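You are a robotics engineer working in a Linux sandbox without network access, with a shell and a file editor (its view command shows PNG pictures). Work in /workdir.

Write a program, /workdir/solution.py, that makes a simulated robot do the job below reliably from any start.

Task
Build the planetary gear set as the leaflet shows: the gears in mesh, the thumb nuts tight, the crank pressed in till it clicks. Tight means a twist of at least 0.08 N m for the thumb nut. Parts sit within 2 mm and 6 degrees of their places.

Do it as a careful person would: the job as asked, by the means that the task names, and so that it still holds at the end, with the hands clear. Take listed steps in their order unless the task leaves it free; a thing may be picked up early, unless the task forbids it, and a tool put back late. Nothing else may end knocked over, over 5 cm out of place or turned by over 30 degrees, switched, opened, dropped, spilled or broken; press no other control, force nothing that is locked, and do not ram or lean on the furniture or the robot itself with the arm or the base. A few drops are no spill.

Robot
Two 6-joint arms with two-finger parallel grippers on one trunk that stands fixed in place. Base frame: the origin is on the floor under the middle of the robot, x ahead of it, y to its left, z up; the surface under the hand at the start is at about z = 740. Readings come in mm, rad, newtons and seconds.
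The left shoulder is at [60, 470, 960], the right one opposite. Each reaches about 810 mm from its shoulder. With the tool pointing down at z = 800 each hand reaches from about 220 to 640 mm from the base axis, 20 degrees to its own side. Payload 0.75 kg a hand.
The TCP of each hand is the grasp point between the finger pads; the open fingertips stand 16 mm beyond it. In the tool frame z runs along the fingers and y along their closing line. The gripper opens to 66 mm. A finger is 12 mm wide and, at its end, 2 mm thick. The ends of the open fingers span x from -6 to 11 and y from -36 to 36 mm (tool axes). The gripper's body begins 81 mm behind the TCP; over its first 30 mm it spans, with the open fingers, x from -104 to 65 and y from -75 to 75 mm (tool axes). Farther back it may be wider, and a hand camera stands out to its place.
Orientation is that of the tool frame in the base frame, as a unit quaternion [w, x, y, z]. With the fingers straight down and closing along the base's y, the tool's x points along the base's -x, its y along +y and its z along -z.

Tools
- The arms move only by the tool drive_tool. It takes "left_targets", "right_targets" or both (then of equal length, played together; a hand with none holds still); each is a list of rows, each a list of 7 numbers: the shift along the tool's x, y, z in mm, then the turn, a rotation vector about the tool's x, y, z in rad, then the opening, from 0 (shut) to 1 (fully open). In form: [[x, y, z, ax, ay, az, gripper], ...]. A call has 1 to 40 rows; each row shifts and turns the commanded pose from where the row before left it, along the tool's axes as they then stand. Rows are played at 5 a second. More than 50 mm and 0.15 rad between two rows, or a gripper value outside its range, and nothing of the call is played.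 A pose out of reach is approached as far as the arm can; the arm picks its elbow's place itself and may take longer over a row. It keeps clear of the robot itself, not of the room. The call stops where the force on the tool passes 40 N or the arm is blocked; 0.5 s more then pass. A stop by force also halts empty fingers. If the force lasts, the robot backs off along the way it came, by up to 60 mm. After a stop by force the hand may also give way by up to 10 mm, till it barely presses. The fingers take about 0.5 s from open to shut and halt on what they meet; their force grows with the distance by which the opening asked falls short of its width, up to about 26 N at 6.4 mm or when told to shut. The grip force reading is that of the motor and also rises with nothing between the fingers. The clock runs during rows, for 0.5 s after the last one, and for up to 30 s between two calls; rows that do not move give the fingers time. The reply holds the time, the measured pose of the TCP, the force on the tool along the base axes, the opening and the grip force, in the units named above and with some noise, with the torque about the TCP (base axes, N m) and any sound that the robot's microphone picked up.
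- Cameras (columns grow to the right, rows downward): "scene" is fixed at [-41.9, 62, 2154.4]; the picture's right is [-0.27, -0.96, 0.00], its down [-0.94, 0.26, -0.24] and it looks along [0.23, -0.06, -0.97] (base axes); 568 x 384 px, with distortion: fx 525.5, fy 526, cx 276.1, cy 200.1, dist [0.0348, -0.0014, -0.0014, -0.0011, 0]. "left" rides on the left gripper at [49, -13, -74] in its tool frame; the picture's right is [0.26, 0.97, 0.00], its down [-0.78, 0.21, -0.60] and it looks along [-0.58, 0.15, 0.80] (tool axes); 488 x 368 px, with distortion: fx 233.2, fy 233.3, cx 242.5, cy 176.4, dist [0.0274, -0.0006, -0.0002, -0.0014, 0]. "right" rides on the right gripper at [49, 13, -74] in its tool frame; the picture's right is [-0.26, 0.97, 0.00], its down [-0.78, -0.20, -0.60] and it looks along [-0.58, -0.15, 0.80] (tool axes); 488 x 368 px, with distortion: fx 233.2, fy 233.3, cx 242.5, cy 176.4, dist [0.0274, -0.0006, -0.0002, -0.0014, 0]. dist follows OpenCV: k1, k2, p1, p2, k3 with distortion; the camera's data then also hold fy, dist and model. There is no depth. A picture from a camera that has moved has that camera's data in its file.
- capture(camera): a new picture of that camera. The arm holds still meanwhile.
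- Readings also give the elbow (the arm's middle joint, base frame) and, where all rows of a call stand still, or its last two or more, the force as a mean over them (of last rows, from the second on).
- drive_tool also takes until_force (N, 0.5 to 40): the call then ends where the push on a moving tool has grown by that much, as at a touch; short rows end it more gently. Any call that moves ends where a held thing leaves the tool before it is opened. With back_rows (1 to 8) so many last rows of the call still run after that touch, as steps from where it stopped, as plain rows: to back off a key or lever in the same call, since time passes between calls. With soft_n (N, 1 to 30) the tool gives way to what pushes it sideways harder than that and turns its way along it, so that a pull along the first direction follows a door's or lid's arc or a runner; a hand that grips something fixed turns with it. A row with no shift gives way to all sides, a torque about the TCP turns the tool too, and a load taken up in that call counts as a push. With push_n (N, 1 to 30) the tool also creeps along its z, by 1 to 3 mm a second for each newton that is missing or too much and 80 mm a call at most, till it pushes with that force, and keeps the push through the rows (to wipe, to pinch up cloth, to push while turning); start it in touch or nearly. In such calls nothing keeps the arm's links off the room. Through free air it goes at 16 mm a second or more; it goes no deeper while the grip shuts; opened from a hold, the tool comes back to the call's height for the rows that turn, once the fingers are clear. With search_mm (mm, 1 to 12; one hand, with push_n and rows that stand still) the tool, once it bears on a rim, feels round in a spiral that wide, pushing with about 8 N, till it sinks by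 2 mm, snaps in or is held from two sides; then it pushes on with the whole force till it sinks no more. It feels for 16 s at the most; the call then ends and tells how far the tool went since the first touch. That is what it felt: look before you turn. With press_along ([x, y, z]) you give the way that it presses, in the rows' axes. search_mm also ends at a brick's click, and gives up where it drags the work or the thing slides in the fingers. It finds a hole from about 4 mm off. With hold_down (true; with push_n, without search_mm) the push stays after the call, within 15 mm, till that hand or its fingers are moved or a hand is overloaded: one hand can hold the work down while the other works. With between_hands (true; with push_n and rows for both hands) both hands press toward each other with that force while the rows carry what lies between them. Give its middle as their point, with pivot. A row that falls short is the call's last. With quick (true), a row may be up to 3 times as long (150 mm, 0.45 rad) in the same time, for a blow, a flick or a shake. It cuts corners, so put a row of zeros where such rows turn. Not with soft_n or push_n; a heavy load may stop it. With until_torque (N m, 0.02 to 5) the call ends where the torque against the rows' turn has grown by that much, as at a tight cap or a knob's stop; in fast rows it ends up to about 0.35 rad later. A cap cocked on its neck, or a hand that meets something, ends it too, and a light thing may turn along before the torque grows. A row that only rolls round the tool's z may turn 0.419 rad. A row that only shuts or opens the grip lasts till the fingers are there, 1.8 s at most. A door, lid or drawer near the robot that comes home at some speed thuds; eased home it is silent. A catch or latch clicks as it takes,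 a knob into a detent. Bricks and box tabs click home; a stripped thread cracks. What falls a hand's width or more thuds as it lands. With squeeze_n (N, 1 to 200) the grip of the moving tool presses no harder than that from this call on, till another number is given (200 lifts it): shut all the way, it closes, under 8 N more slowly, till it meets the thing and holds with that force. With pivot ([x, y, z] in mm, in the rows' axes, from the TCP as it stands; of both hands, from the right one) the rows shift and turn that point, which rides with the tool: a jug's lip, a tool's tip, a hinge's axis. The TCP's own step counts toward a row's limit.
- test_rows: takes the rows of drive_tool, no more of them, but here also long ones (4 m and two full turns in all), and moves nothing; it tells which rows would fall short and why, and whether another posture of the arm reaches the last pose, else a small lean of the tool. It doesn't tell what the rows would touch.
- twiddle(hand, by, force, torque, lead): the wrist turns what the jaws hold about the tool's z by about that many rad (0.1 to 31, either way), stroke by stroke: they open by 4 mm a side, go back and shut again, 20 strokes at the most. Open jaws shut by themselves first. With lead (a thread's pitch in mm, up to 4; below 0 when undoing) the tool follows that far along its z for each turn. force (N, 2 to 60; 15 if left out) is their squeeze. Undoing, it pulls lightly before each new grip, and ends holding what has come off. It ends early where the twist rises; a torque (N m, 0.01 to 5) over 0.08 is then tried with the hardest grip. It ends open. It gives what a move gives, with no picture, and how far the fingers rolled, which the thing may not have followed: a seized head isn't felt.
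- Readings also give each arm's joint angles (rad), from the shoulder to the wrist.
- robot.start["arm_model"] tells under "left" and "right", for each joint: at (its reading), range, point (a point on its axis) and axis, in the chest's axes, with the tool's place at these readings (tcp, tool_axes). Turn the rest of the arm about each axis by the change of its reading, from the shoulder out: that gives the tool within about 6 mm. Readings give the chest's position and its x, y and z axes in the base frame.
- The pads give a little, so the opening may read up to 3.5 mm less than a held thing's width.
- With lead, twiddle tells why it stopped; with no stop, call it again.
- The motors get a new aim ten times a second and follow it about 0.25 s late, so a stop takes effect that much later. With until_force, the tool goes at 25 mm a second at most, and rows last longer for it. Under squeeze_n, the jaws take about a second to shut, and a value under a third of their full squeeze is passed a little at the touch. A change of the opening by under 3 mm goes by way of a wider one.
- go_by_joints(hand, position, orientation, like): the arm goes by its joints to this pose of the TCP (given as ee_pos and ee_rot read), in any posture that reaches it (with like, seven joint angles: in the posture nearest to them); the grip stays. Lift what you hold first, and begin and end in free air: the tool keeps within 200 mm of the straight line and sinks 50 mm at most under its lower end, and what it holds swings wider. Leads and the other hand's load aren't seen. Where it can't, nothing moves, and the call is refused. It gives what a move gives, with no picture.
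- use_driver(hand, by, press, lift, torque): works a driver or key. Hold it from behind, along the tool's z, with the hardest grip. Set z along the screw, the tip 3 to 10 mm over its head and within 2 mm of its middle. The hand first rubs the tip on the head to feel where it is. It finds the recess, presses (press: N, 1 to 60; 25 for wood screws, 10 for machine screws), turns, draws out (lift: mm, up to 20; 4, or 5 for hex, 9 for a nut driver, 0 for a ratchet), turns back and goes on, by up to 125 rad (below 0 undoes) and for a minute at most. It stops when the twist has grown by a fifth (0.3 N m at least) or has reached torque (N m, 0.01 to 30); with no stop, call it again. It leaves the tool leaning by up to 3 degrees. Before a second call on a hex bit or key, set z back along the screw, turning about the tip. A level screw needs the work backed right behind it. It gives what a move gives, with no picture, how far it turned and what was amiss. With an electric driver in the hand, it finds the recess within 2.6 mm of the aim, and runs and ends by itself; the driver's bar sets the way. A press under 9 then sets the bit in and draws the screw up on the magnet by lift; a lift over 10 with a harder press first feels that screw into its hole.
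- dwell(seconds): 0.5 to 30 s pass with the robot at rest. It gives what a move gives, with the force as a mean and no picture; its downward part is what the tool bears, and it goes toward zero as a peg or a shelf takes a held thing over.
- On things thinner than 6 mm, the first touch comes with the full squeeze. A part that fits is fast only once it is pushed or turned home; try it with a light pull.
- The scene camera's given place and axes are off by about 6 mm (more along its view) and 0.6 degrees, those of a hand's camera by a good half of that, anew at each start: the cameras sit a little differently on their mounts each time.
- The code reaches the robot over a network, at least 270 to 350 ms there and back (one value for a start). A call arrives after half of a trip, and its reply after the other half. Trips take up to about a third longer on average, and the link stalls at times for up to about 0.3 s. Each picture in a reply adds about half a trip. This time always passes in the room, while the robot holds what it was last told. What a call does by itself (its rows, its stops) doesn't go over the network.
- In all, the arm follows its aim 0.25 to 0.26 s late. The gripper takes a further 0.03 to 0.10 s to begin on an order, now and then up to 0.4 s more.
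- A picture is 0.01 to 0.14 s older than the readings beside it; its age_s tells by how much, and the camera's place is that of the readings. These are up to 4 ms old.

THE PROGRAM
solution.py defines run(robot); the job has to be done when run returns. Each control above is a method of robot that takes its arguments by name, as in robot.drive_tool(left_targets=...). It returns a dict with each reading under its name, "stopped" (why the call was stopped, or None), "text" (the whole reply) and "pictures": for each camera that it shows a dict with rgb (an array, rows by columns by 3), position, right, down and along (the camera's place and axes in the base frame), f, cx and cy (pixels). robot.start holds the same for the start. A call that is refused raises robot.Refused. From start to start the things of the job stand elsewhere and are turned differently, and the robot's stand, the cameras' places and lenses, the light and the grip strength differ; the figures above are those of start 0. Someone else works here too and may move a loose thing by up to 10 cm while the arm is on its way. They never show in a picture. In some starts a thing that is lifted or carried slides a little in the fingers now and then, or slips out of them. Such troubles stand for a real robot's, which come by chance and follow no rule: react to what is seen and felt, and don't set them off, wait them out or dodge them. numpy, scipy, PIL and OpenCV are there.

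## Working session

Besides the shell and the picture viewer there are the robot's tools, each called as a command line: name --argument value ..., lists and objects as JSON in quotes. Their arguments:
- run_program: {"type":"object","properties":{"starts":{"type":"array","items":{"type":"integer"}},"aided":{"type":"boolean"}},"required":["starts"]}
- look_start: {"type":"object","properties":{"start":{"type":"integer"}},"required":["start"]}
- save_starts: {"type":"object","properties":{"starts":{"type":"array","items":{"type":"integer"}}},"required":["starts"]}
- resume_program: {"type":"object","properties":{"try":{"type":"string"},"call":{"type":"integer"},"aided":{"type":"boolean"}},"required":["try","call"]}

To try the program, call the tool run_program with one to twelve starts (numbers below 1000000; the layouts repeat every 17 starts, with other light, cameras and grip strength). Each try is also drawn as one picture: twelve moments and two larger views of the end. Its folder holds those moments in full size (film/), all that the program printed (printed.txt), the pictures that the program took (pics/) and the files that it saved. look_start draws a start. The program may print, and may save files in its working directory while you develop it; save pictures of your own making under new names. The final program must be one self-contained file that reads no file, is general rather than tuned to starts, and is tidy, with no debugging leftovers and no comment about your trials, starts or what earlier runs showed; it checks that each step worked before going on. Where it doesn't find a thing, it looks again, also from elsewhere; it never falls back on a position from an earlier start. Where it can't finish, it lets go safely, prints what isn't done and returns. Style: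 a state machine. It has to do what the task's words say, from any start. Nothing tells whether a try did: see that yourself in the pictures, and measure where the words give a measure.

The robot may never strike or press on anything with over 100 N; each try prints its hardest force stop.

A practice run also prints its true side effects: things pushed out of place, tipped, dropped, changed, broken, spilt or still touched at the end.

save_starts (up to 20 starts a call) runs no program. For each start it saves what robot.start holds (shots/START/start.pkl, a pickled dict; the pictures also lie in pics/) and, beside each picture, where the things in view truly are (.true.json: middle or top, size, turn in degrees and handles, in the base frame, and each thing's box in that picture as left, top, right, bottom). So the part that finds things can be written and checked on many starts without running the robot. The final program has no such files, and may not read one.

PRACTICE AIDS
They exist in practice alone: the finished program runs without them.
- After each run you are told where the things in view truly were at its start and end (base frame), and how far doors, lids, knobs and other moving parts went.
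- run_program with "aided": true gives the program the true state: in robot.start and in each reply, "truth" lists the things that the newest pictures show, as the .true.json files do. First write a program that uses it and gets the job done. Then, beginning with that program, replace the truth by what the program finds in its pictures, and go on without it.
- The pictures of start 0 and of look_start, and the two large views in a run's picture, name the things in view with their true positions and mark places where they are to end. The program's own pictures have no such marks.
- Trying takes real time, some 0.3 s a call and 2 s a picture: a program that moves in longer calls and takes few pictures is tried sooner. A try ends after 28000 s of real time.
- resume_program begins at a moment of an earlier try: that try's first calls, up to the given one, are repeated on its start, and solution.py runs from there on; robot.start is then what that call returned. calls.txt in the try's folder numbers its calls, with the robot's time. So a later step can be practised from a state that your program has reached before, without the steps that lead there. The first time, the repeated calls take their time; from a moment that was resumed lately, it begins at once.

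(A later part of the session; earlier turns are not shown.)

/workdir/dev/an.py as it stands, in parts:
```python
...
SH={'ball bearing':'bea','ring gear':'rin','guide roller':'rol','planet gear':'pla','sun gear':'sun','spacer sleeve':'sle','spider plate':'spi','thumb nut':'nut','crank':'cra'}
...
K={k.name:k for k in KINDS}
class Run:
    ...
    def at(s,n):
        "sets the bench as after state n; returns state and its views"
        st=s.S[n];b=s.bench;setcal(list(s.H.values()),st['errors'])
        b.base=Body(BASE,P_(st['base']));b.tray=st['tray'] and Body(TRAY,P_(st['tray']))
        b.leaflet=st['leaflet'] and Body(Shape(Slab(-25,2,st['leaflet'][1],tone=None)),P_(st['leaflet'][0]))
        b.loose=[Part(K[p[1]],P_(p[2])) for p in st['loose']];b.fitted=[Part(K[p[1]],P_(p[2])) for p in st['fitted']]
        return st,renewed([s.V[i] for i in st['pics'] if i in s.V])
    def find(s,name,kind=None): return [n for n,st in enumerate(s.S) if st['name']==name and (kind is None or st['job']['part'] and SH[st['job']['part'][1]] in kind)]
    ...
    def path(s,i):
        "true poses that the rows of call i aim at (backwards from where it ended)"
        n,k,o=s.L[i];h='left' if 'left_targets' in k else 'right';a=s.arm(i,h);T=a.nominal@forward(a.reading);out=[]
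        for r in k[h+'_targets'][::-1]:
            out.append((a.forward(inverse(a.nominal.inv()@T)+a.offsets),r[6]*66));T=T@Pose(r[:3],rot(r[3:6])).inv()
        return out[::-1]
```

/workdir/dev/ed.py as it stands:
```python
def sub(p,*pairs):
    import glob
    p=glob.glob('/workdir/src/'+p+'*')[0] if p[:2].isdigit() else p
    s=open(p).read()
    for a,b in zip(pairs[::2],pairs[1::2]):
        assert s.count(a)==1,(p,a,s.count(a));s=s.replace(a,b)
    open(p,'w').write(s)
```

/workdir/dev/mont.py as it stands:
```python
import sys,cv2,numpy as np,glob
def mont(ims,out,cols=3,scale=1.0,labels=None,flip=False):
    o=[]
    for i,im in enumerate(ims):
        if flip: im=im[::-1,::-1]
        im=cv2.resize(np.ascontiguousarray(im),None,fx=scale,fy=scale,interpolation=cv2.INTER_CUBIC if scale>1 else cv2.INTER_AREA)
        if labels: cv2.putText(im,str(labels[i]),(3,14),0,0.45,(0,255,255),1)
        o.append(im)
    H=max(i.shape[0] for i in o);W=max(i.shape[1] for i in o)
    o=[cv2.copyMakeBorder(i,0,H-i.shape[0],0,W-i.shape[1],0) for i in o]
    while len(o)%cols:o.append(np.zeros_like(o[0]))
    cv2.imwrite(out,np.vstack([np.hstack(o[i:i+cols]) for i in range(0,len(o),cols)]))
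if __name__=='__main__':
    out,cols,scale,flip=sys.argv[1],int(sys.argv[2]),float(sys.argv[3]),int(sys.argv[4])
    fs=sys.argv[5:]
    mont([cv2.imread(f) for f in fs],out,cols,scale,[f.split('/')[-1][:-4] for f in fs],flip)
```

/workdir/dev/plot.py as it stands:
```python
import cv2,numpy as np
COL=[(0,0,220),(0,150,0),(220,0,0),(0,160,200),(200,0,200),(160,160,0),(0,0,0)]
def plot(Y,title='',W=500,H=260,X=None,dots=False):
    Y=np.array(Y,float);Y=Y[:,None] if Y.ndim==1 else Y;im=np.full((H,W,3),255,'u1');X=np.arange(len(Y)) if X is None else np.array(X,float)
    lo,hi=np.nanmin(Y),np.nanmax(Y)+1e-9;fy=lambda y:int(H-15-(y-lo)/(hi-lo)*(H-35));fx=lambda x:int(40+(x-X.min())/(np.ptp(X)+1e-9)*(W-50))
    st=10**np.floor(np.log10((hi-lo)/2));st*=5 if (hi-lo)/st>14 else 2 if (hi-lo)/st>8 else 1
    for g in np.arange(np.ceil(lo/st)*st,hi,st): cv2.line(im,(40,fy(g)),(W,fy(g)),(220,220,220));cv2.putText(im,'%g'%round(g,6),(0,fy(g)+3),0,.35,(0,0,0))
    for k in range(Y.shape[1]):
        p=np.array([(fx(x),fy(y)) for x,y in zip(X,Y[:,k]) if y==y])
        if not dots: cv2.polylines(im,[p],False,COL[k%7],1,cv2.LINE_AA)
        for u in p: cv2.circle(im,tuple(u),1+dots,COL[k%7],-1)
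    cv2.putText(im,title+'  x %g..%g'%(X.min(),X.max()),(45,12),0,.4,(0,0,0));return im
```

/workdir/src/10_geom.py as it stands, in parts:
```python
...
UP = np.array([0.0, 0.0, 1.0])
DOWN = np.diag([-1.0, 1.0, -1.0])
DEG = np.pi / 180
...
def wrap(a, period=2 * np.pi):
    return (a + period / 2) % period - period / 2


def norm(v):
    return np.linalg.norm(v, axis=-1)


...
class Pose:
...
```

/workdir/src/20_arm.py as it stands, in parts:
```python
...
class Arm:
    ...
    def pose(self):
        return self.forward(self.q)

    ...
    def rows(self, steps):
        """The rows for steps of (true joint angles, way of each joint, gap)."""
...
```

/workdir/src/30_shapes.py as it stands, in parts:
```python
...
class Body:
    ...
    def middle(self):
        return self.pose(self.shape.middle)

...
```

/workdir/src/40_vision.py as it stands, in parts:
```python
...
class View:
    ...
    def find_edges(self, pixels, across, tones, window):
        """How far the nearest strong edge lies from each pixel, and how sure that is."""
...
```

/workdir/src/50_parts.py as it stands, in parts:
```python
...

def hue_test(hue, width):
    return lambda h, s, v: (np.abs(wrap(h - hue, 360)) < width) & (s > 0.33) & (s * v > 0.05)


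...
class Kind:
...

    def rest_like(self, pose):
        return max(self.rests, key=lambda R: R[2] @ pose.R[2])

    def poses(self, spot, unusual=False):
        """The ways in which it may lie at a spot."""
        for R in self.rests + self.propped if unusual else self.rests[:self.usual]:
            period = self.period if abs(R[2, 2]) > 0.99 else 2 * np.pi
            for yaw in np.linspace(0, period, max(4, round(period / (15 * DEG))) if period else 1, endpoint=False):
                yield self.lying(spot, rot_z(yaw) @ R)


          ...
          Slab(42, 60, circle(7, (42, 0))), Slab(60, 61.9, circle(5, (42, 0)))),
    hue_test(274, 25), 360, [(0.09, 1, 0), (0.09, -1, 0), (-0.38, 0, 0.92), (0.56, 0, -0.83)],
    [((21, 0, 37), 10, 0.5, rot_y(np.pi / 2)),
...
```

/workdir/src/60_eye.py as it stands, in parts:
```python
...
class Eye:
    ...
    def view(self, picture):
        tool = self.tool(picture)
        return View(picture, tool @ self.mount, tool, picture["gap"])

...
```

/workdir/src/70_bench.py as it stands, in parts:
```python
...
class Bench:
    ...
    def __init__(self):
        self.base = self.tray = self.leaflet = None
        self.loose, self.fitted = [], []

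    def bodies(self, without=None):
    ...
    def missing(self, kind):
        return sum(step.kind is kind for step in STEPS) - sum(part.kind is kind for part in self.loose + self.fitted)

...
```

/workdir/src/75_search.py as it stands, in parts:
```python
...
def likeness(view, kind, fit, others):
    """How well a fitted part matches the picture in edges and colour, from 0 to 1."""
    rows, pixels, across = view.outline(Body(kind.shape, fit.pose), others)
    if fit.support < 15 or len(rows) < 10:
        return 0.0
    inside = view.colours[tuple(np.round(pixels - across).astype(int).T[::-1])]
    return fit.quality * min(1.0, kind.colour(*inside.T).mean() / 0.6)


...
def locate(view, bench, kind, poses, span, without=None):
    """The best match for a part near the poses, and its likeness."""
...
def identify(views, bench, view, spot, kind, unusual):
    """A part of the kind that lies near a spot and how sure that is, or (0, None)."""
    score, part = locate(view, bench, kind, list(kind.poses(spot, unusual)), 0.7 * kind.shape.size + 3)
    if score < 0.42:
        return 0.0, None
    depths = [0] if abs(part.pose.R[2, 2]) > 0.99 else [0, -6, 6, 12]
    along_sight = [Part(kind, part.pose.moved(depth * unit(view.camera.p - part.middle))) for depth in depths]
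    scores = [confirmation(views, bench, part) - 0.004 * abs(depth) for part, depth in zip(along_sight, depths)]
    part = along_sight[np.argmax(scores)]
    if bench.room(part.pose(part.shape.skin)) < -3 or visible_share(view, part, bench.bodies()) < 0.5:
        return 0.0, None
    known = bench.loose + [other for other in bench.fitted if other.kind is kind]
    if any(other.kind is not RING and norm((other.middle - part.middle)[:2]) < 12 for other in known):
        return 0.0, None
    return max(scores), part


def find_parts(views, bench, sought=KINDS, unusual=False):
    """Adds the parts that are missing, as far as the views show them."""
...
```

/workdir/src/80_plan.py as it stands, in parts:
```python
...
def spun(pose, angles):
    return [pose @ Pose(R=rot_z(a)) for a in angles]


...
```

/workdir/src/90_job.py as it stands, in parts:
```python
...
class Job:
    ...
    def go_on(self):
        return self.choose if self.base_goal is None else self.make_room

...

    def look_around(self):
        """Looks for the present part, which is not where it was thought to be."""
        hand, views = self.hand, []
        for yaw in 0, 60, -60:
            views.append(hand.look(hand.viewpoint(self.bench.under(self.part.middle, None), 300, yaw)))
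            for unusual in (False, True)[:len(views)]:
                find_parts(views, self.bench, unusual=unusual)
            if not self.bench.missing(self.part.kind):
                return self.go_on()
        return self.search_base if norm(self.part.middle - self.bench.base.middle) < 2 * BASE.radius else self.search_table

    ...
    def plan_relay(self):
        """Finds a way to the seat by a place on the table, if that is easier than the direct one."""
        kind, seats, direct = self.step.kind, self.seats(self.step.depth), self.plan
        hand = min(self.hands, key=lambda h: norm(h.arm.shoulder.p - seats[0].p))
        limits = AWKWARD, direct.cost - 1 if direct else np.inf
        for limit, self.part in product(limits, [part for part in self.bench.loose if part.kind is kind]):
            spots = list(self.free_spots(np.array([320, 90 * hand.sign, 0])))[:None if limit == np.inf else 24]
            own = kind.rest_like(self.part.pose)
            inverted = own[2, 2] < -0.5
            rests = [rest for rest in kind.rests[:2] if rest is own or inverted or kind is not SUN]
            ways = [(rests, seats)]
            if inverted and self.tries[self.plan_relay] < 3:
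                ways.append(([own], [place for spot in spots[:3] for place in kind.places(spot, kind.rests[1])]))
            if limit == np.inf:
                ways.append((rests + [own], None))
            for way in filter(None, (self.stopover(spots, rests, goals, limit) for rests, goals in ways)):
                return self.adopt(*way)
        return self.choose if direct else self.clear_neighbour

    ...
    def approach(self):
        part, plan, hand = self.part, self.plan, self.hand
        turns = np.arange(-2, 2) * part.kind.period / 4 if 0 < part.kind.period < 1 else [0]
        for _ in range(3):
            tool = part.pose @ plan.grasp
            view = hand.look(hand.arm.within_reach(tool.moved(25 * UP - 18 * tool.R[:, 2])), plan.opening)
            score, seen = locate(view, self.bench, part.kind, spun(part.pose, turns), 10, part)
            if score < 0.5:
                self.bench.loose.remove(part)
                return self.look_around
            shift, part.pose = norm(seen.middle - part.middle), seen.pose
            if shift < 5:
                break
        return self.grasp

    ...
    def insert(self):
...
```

View /workdir/v/a.png

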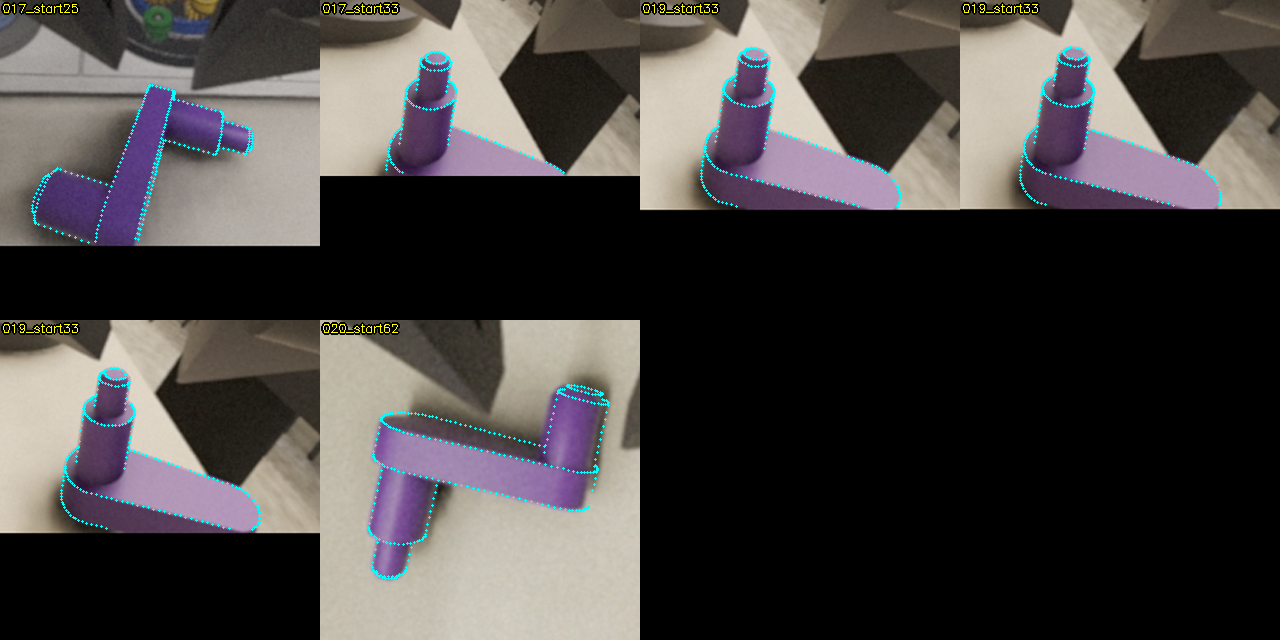

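```bash
cd /workdir && export OMP_NUM_THREADS=1; cat > /tmp/e.py <<'E'
import sys; sys.path.insert(0,'dev')
from ed import sub
sub('50','''def hue_test(hue, width):
    return lambda h, s, v: (np.abs(wrap(h - hue, 360)) < width) & (s > 0.33)''','''def hue_test(hue, width, saturation=0.33):
    return lambda h, s, v: (np.abs(wrap(h - hue, 360)) < width) & (s > saturation)''','hue_test(274, 25)','hue_test(274, 25, 0.22)',
'''    def rest_like(self, pose):''','''    def equivalents(self, pose):
        """A pose and, for a part that lies on its side and is alike at both ends, the reverse of it."""
        return [pose] + [pose @ Pose(self.shape.height * UP, DOWN)] * (self.reversible and abs(float(pose.R[2, 2])) < 0.5)

    def rest_like(self, pose):''')
sub('75','''    return fit.quality * min(1.0, kind.colour(*inside.T).mean() / 0.6)
''','''    offsets, sureness = view.find_edges(pixels, across, rows[:, 9], 1.5)
    _, patch, crowding = np.unique(pixels // 3 @ [1, 1000], return_inverse=True, return_counts=True)
    by_length = np.average(sureness * (np.abs(offsets) < 1), weights=rows[:, 10] / crowding[patch])
    return min(fit.quality, by_length + 0.05) * min(1.0, kind.colour(*inside.T).mean() / 0.6)
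''','''    known = bench.loose + [other for other in bench.fitted if other.kind is kind]
''','''    known = bench.loose + [other for other in bench.fitted + bench.phantoms if other.kind is kind]
''')
sub('70','''        self.loose, self.fitted = [], []
''','''        self.loose, self.fitted, self.phantoms = [], [], []
''')
sub('90','''            if score < 0.5:
                self.bench.loose.remove(part)
                return self.look_around
            shift, part.pose = norm(seen.middle - part.middle), seen.pose
            if shift < 5:
''','''            if score < 0.8:
                foot = np.r_[part.middle[:2], part.pose(part.shape.skin)[:, 2].min()]
                other = locate(view, bench, part.kind, list(part.kind.poses(foot, unusual=True)), 10, part)
                score, seen = other if other[0] > max(score + 0.1, 0.6) else (score, seen)
            if score < 0.5:
                bench.loose.remove(part)
                bench.phantoms += [part] * (self.tries[self.look_around] > 0 and not part.kind.coloured)
                return self.look_around
            shift, tilt = norm(seen.middle - part.middle), norm(seen.pose.R[:, 2] - part.pose.R[:, 2])
            part.pose = seen.pose
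            if tilt > 15 * DEG:
                return self.go_on()
            if shift < 5:
''','''        part, plan, hand = self.part, self.plan, self.hand
        turns''','''        part, plan, hand, bench = self.part, self.plan, self.hand, self.bench
        turns''','''locate(view, self.bench, part.kind, spun(part.pose, turns), 10, part)''','''locate(view, bench, part.kind, spun(part.pose, turns), 10, part)''',
'''        for limit, self.part in product(limits, [part for part in self.bench.loose if part.kind is kind]):
''','''        parts = [(part, pose) for part in self.bench.loose if part.kind is kind for pose in kind.equivalents(part.pose)]
        for limit, (self.part, self.part.pose) in product(limits, parts):
''')
E
python /tmp/e.py; cat > dev/t_around.py <<'E'
"replays look_around pictures: run:n,n"
import sys; sys.path.insert(0,'dev')
import lib
from an import *
I=lib.identify;M=[]
def spy(*a):
    o=I(*a)
    if o[1]: M.append('%.2f%s%.0f'%(o[0],o[1].middle.round(),math.acos(np.clip(o[1].pose.R[2,2],-1,1))/DEG))
    return o
lib.identify=spy
for a in sys.argv[1:]:
    R=Run(a.split(':')[0])
    for n in map(int,a.split(':')[1].split(',')) if ':' in a else R.find('look_around'):
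        _,V=R.at(n);st,_=R.at(n-1);k=K[st['job']['part'][1]];b=R.bench;del M[:];t=time.time();m=len(b.loose)
        for i in range(len(V)):
            for u in (False,True)[:i+1]: find_parts(V[:i+1],b,unusual=u)
            M.append('|')
            if not b.missing(k): break
        print(R.name,n,SH[k.name],len(V),[p.middle.round() for p in b.loose[m:]],*M,'%.0fs'%(time.time()-t))
E
python dev/t_around.py 020_start61 020_start58:38,41 020_start55 020_start64 018_start41 018_start43 017_start32
```

```text
020_start61 75 rol 1 [array([407., 444., 750.])] 0.74[407. 444. 750.]0 | 0s
020_start61 81 rol 1 [array([409., 364., 750.])] 0.83[409. 364. 750.]0 | 0s
020_start61 222 sle 2 [array([603., 145., 755.])] | 0.45[603. 116. 755.]44 0.53[603. 145. 755.]51 | 6s
020_start61 226 sle 2 [array([375., 315., 748.])] 0.44[378. 183. 759.]0 0.40[380. 224. 759.]0 0.45[378. 183. 759.]0 | 0.25[378. 183. 759.]0 0.30[380. 224. 759.]0 0.25[378. 183. 759.]0 0.43[385. 262. 755.]26 0.44[385. 221. 762.]31 0.45[386. 175. 757.]33 0.45[602. 156. 753.]52 0.40[384. 171. 760.]25 0.38[381. 304. 760.]22 0.43[384. 215. 758.]21 0.43[382. 263. 761.]26 0.40[387. 316. 750.]98 0.43[383. 219. 761.]30 0.55[375. 315. 748.]107 0.47[430. 316. 745.]101 0.37[381. 178. 767.]37 | 20s
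020_start61 230 sle 2 [array([606., 157., 753.])] | 0.38[387. 219. 759.]0 0.44[388. 315. 746.]94 0.39[382. 267. 763.]21 0.38[385. 224. 765.]29 0.33[394. 166. 750.]93 0.61[606. 157. 753.]52 | 6s
020_start61 237 sle 2 [array([599., 138., 758.])] 0.40[377. 163. 759.]0 | 0.44[480. 229. 759.]0 0.39[467. 267. 759.]0 0.39[467. 267. 759.]0 0.31[377. 163. 759.]0 0.37[467. 267. 759.]0 0.45[373. 241. 754.]29 0.45[372. 201. 767.]31 0.48[384. 158. 760.]32 0.45[461. 223. 769.]43 0.52[468. 266. 759.]6 0.43[602. 163. 752.]53 0.33[184. 230. 746.]81 0.42[365. 284. 753.]18 0.46[375. 192. 759.]29 0.38[366. 295. 751.]92 0.43[350. 286. 759.]113 0.61[599. 138. 758.]52 | 18s
020_start61 240 sle 2 [array([608., 163., 756.])] 0.29[382. 203. 759.]0 0.40[375. 244. 759.]0 0.34[382. 203. 759.]0 | 0.16[382. 203. 759.]0 0.23[375. 244. 759.]0 0.26[382. 203. 759.]0 0.39[394. 157. 757.]15 0.33[376. 243. 758.]7 0.41[382. 198. 754.]17 0.48[388. 152. 755.]30 0.45[481. 252. 755.]90 0.52[608. 163. 756.]56 0.23[375. 244. 759.]0 0.31[423. 246. 752.]10 0.42[383. 198. 755.]17 0.48[367. 236. 754.]93 0.38[470. 273. 771.]22 0.43[360. 276. 759.]88 0.45[483. 254. 751.]90 0.37[470. 269. 758.]6 | 19s
020_start61 243 sle 2 [array([381., 159., 767.])] 0.39[587. 164. 753.]0 | 0.40[480. 229. 759.]0 0.37[467. 268. 759.]0 0.39[587. 164. 753.]0 0.37[467. 268. 759.]0 0.46[368. 295. 751.]89 0.41[370. 241. 761.]25 0.44[375. 203. 765.]27 0.55[381. 159. 767.]37 0.38[426. 205. 754.]25 0.36[472. 230. 760.]31 0.54[604. 160. 752.]50 0.33[184. 265. 747.]80 0.39[372. 243. 758.]26 0.33[400. 299. 759.]50 0.37[415. 302. 752.]89 0.44[380. 202. 760.]31 0.37[415. 302. 752.]89 0.36[416. 302. 749.]91 0.40[427. 204. 753.]25 0.39[466. 267. 759.]4 0.33[612. 137. 748.]80 | 23s
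020_start61 247 sle 2 [array([612., 136., 748.])] | 0.51[470. 278. 755.]35 0.43[375. 274. 762.]37 0.72[612. 136. 748.]85 | 9s
020_start61 251 sle 2 [] | 0.45[381. 232. 760.]38 0.40[375. 277. 753.]30 0.38[434. 197. 764.]22 0.43[382. 230. 765.]37 0.36[377. 273. 759.]30 0.40[362. 283. 752.]97 0.41[387. 193. 757.]31 | 20s
020_start61 255 sle 1 [array([389., 159., 759.])] 0.46[389. 159. 759.]0 0.41[595. 160. 753.]0 0.42[595. 160. 753.]0 | 1s
020_start58 38 bea 1 [array([421., 238., 749.])] 0.49[421. 238. 749.]0 | 0s
020_start58 41 bea 2 [array([420., 238., 749.])] 0.41[420. 238. 749.]0 0.43[423. 242. 744.]0 | 0.32[376. 348. 756.]0 0.52[420. 238. 749.]0 | 1s
020_start55 187 nut 1 [array([275., -91., 747.])] 0.59[275. -91. 747.]0 | 1s
020_start64 59 rol 1 [array([280., 227., 750.])] 0.74[280. 227. 750.]0 | 0s
020_start64 83 rol 1 [array([733., 261., 751.])] 0.54[732. 261. 750.]0 0.77[733. 261. 751.]91 | 1s
020_start64 153 sle 1 [array([552.,  93., 753.])] 0.76[552.  93. 753.]0 | 0s
018_start41 125 sle 1 [array([379., 323., 759.])] 0.84[379. 323. 759.]0 | 0s
018_start43 125 sle 1 [array([324., 146., 753.])] 0.45[324. 146. 753.]0 | 1s
017_start32 116 sle 1 [array([500., 188., 759.])] 0.42[415. 161. 759.]0 0.81[500. 188. 759.]0 | 0s
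```

```bash
cd /workdir && wc -l src/*.py && ls dev runs | head -150
```

```text
    13 src/00_head.py
   105 src/10_geom.py
   220 src/20_arm.py
   160 src/30_shapes.py
   177 src/40_vision.py
   145 src/50_parts.py
   111 src/60_eye.py
   177 src/70_bench.py
   234 src/75_search.py
    86 src/80_plan.py
   679 src/90_job.py
  2107 total
dev:
an.py
ba.py
ba_data.py
brief.py
build.sh
cal0.py
closeups.py
drops.py
e1.py
e2.py
e3.py
e4.py
e5.py
e6.py
ed.py
explib.py
fing.py
harness.py
kin.py
lib.py
loads.py
mont.py
plot.py
rec.py
resume.py
shapefit.py
sim.py
t_acc.py
t_around.py
t_cal.py
t_close.py
t_end.py
t_find.py
t_gr.py
t_heights.py
t_ins.py
t_load.py
t_look.py
t_model.py
t_nut.py
t_one.py
t_parts.py
t_replay.py
t_ring2.py
t_survey.py
vis0.py

runs:
002_start0
003_start0
004_start0
005_start11
005_start15
005_start3
005_start6
006_start1
006_start16
006_start19
006_start2
006_start3
006_start6
007_start1
007_start11
007_start15
007_start3
007_start6
008_start1
008_start15
008_start2
008_start3
008_start4
008_start6
009_start0
009_start1
009_start10
009_start12
009_start13
009_start16
009_start2
009_start4
009_start5
009_start7
009_start8
009_start9
010_start0
010_start10
010_start2
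010_start5
010_start7
010_start9
011_start17
011_start19
011_start20
011_start22
011_start23
011_start24
011_start26
011_start27
012_start19
013_start19
014_start19
015_start19
016_start19
017_start18
017_start21
017_start25
017_start28
017_start29
017_start30
017_start31
017_start32
017_start33
017_start34
017_start37
017_start40
018_start38
018_start41
018_start43
018_start44
018_start47
018_start48
018_start50
018_start57
019_start33
019_start34
019_start36
019_start39
019_start43
019_start51
019_start53
019_start60
020_start54
020_start55
020_start56
020_start58
020_start59
020_start61
020_start62
020_start64
```

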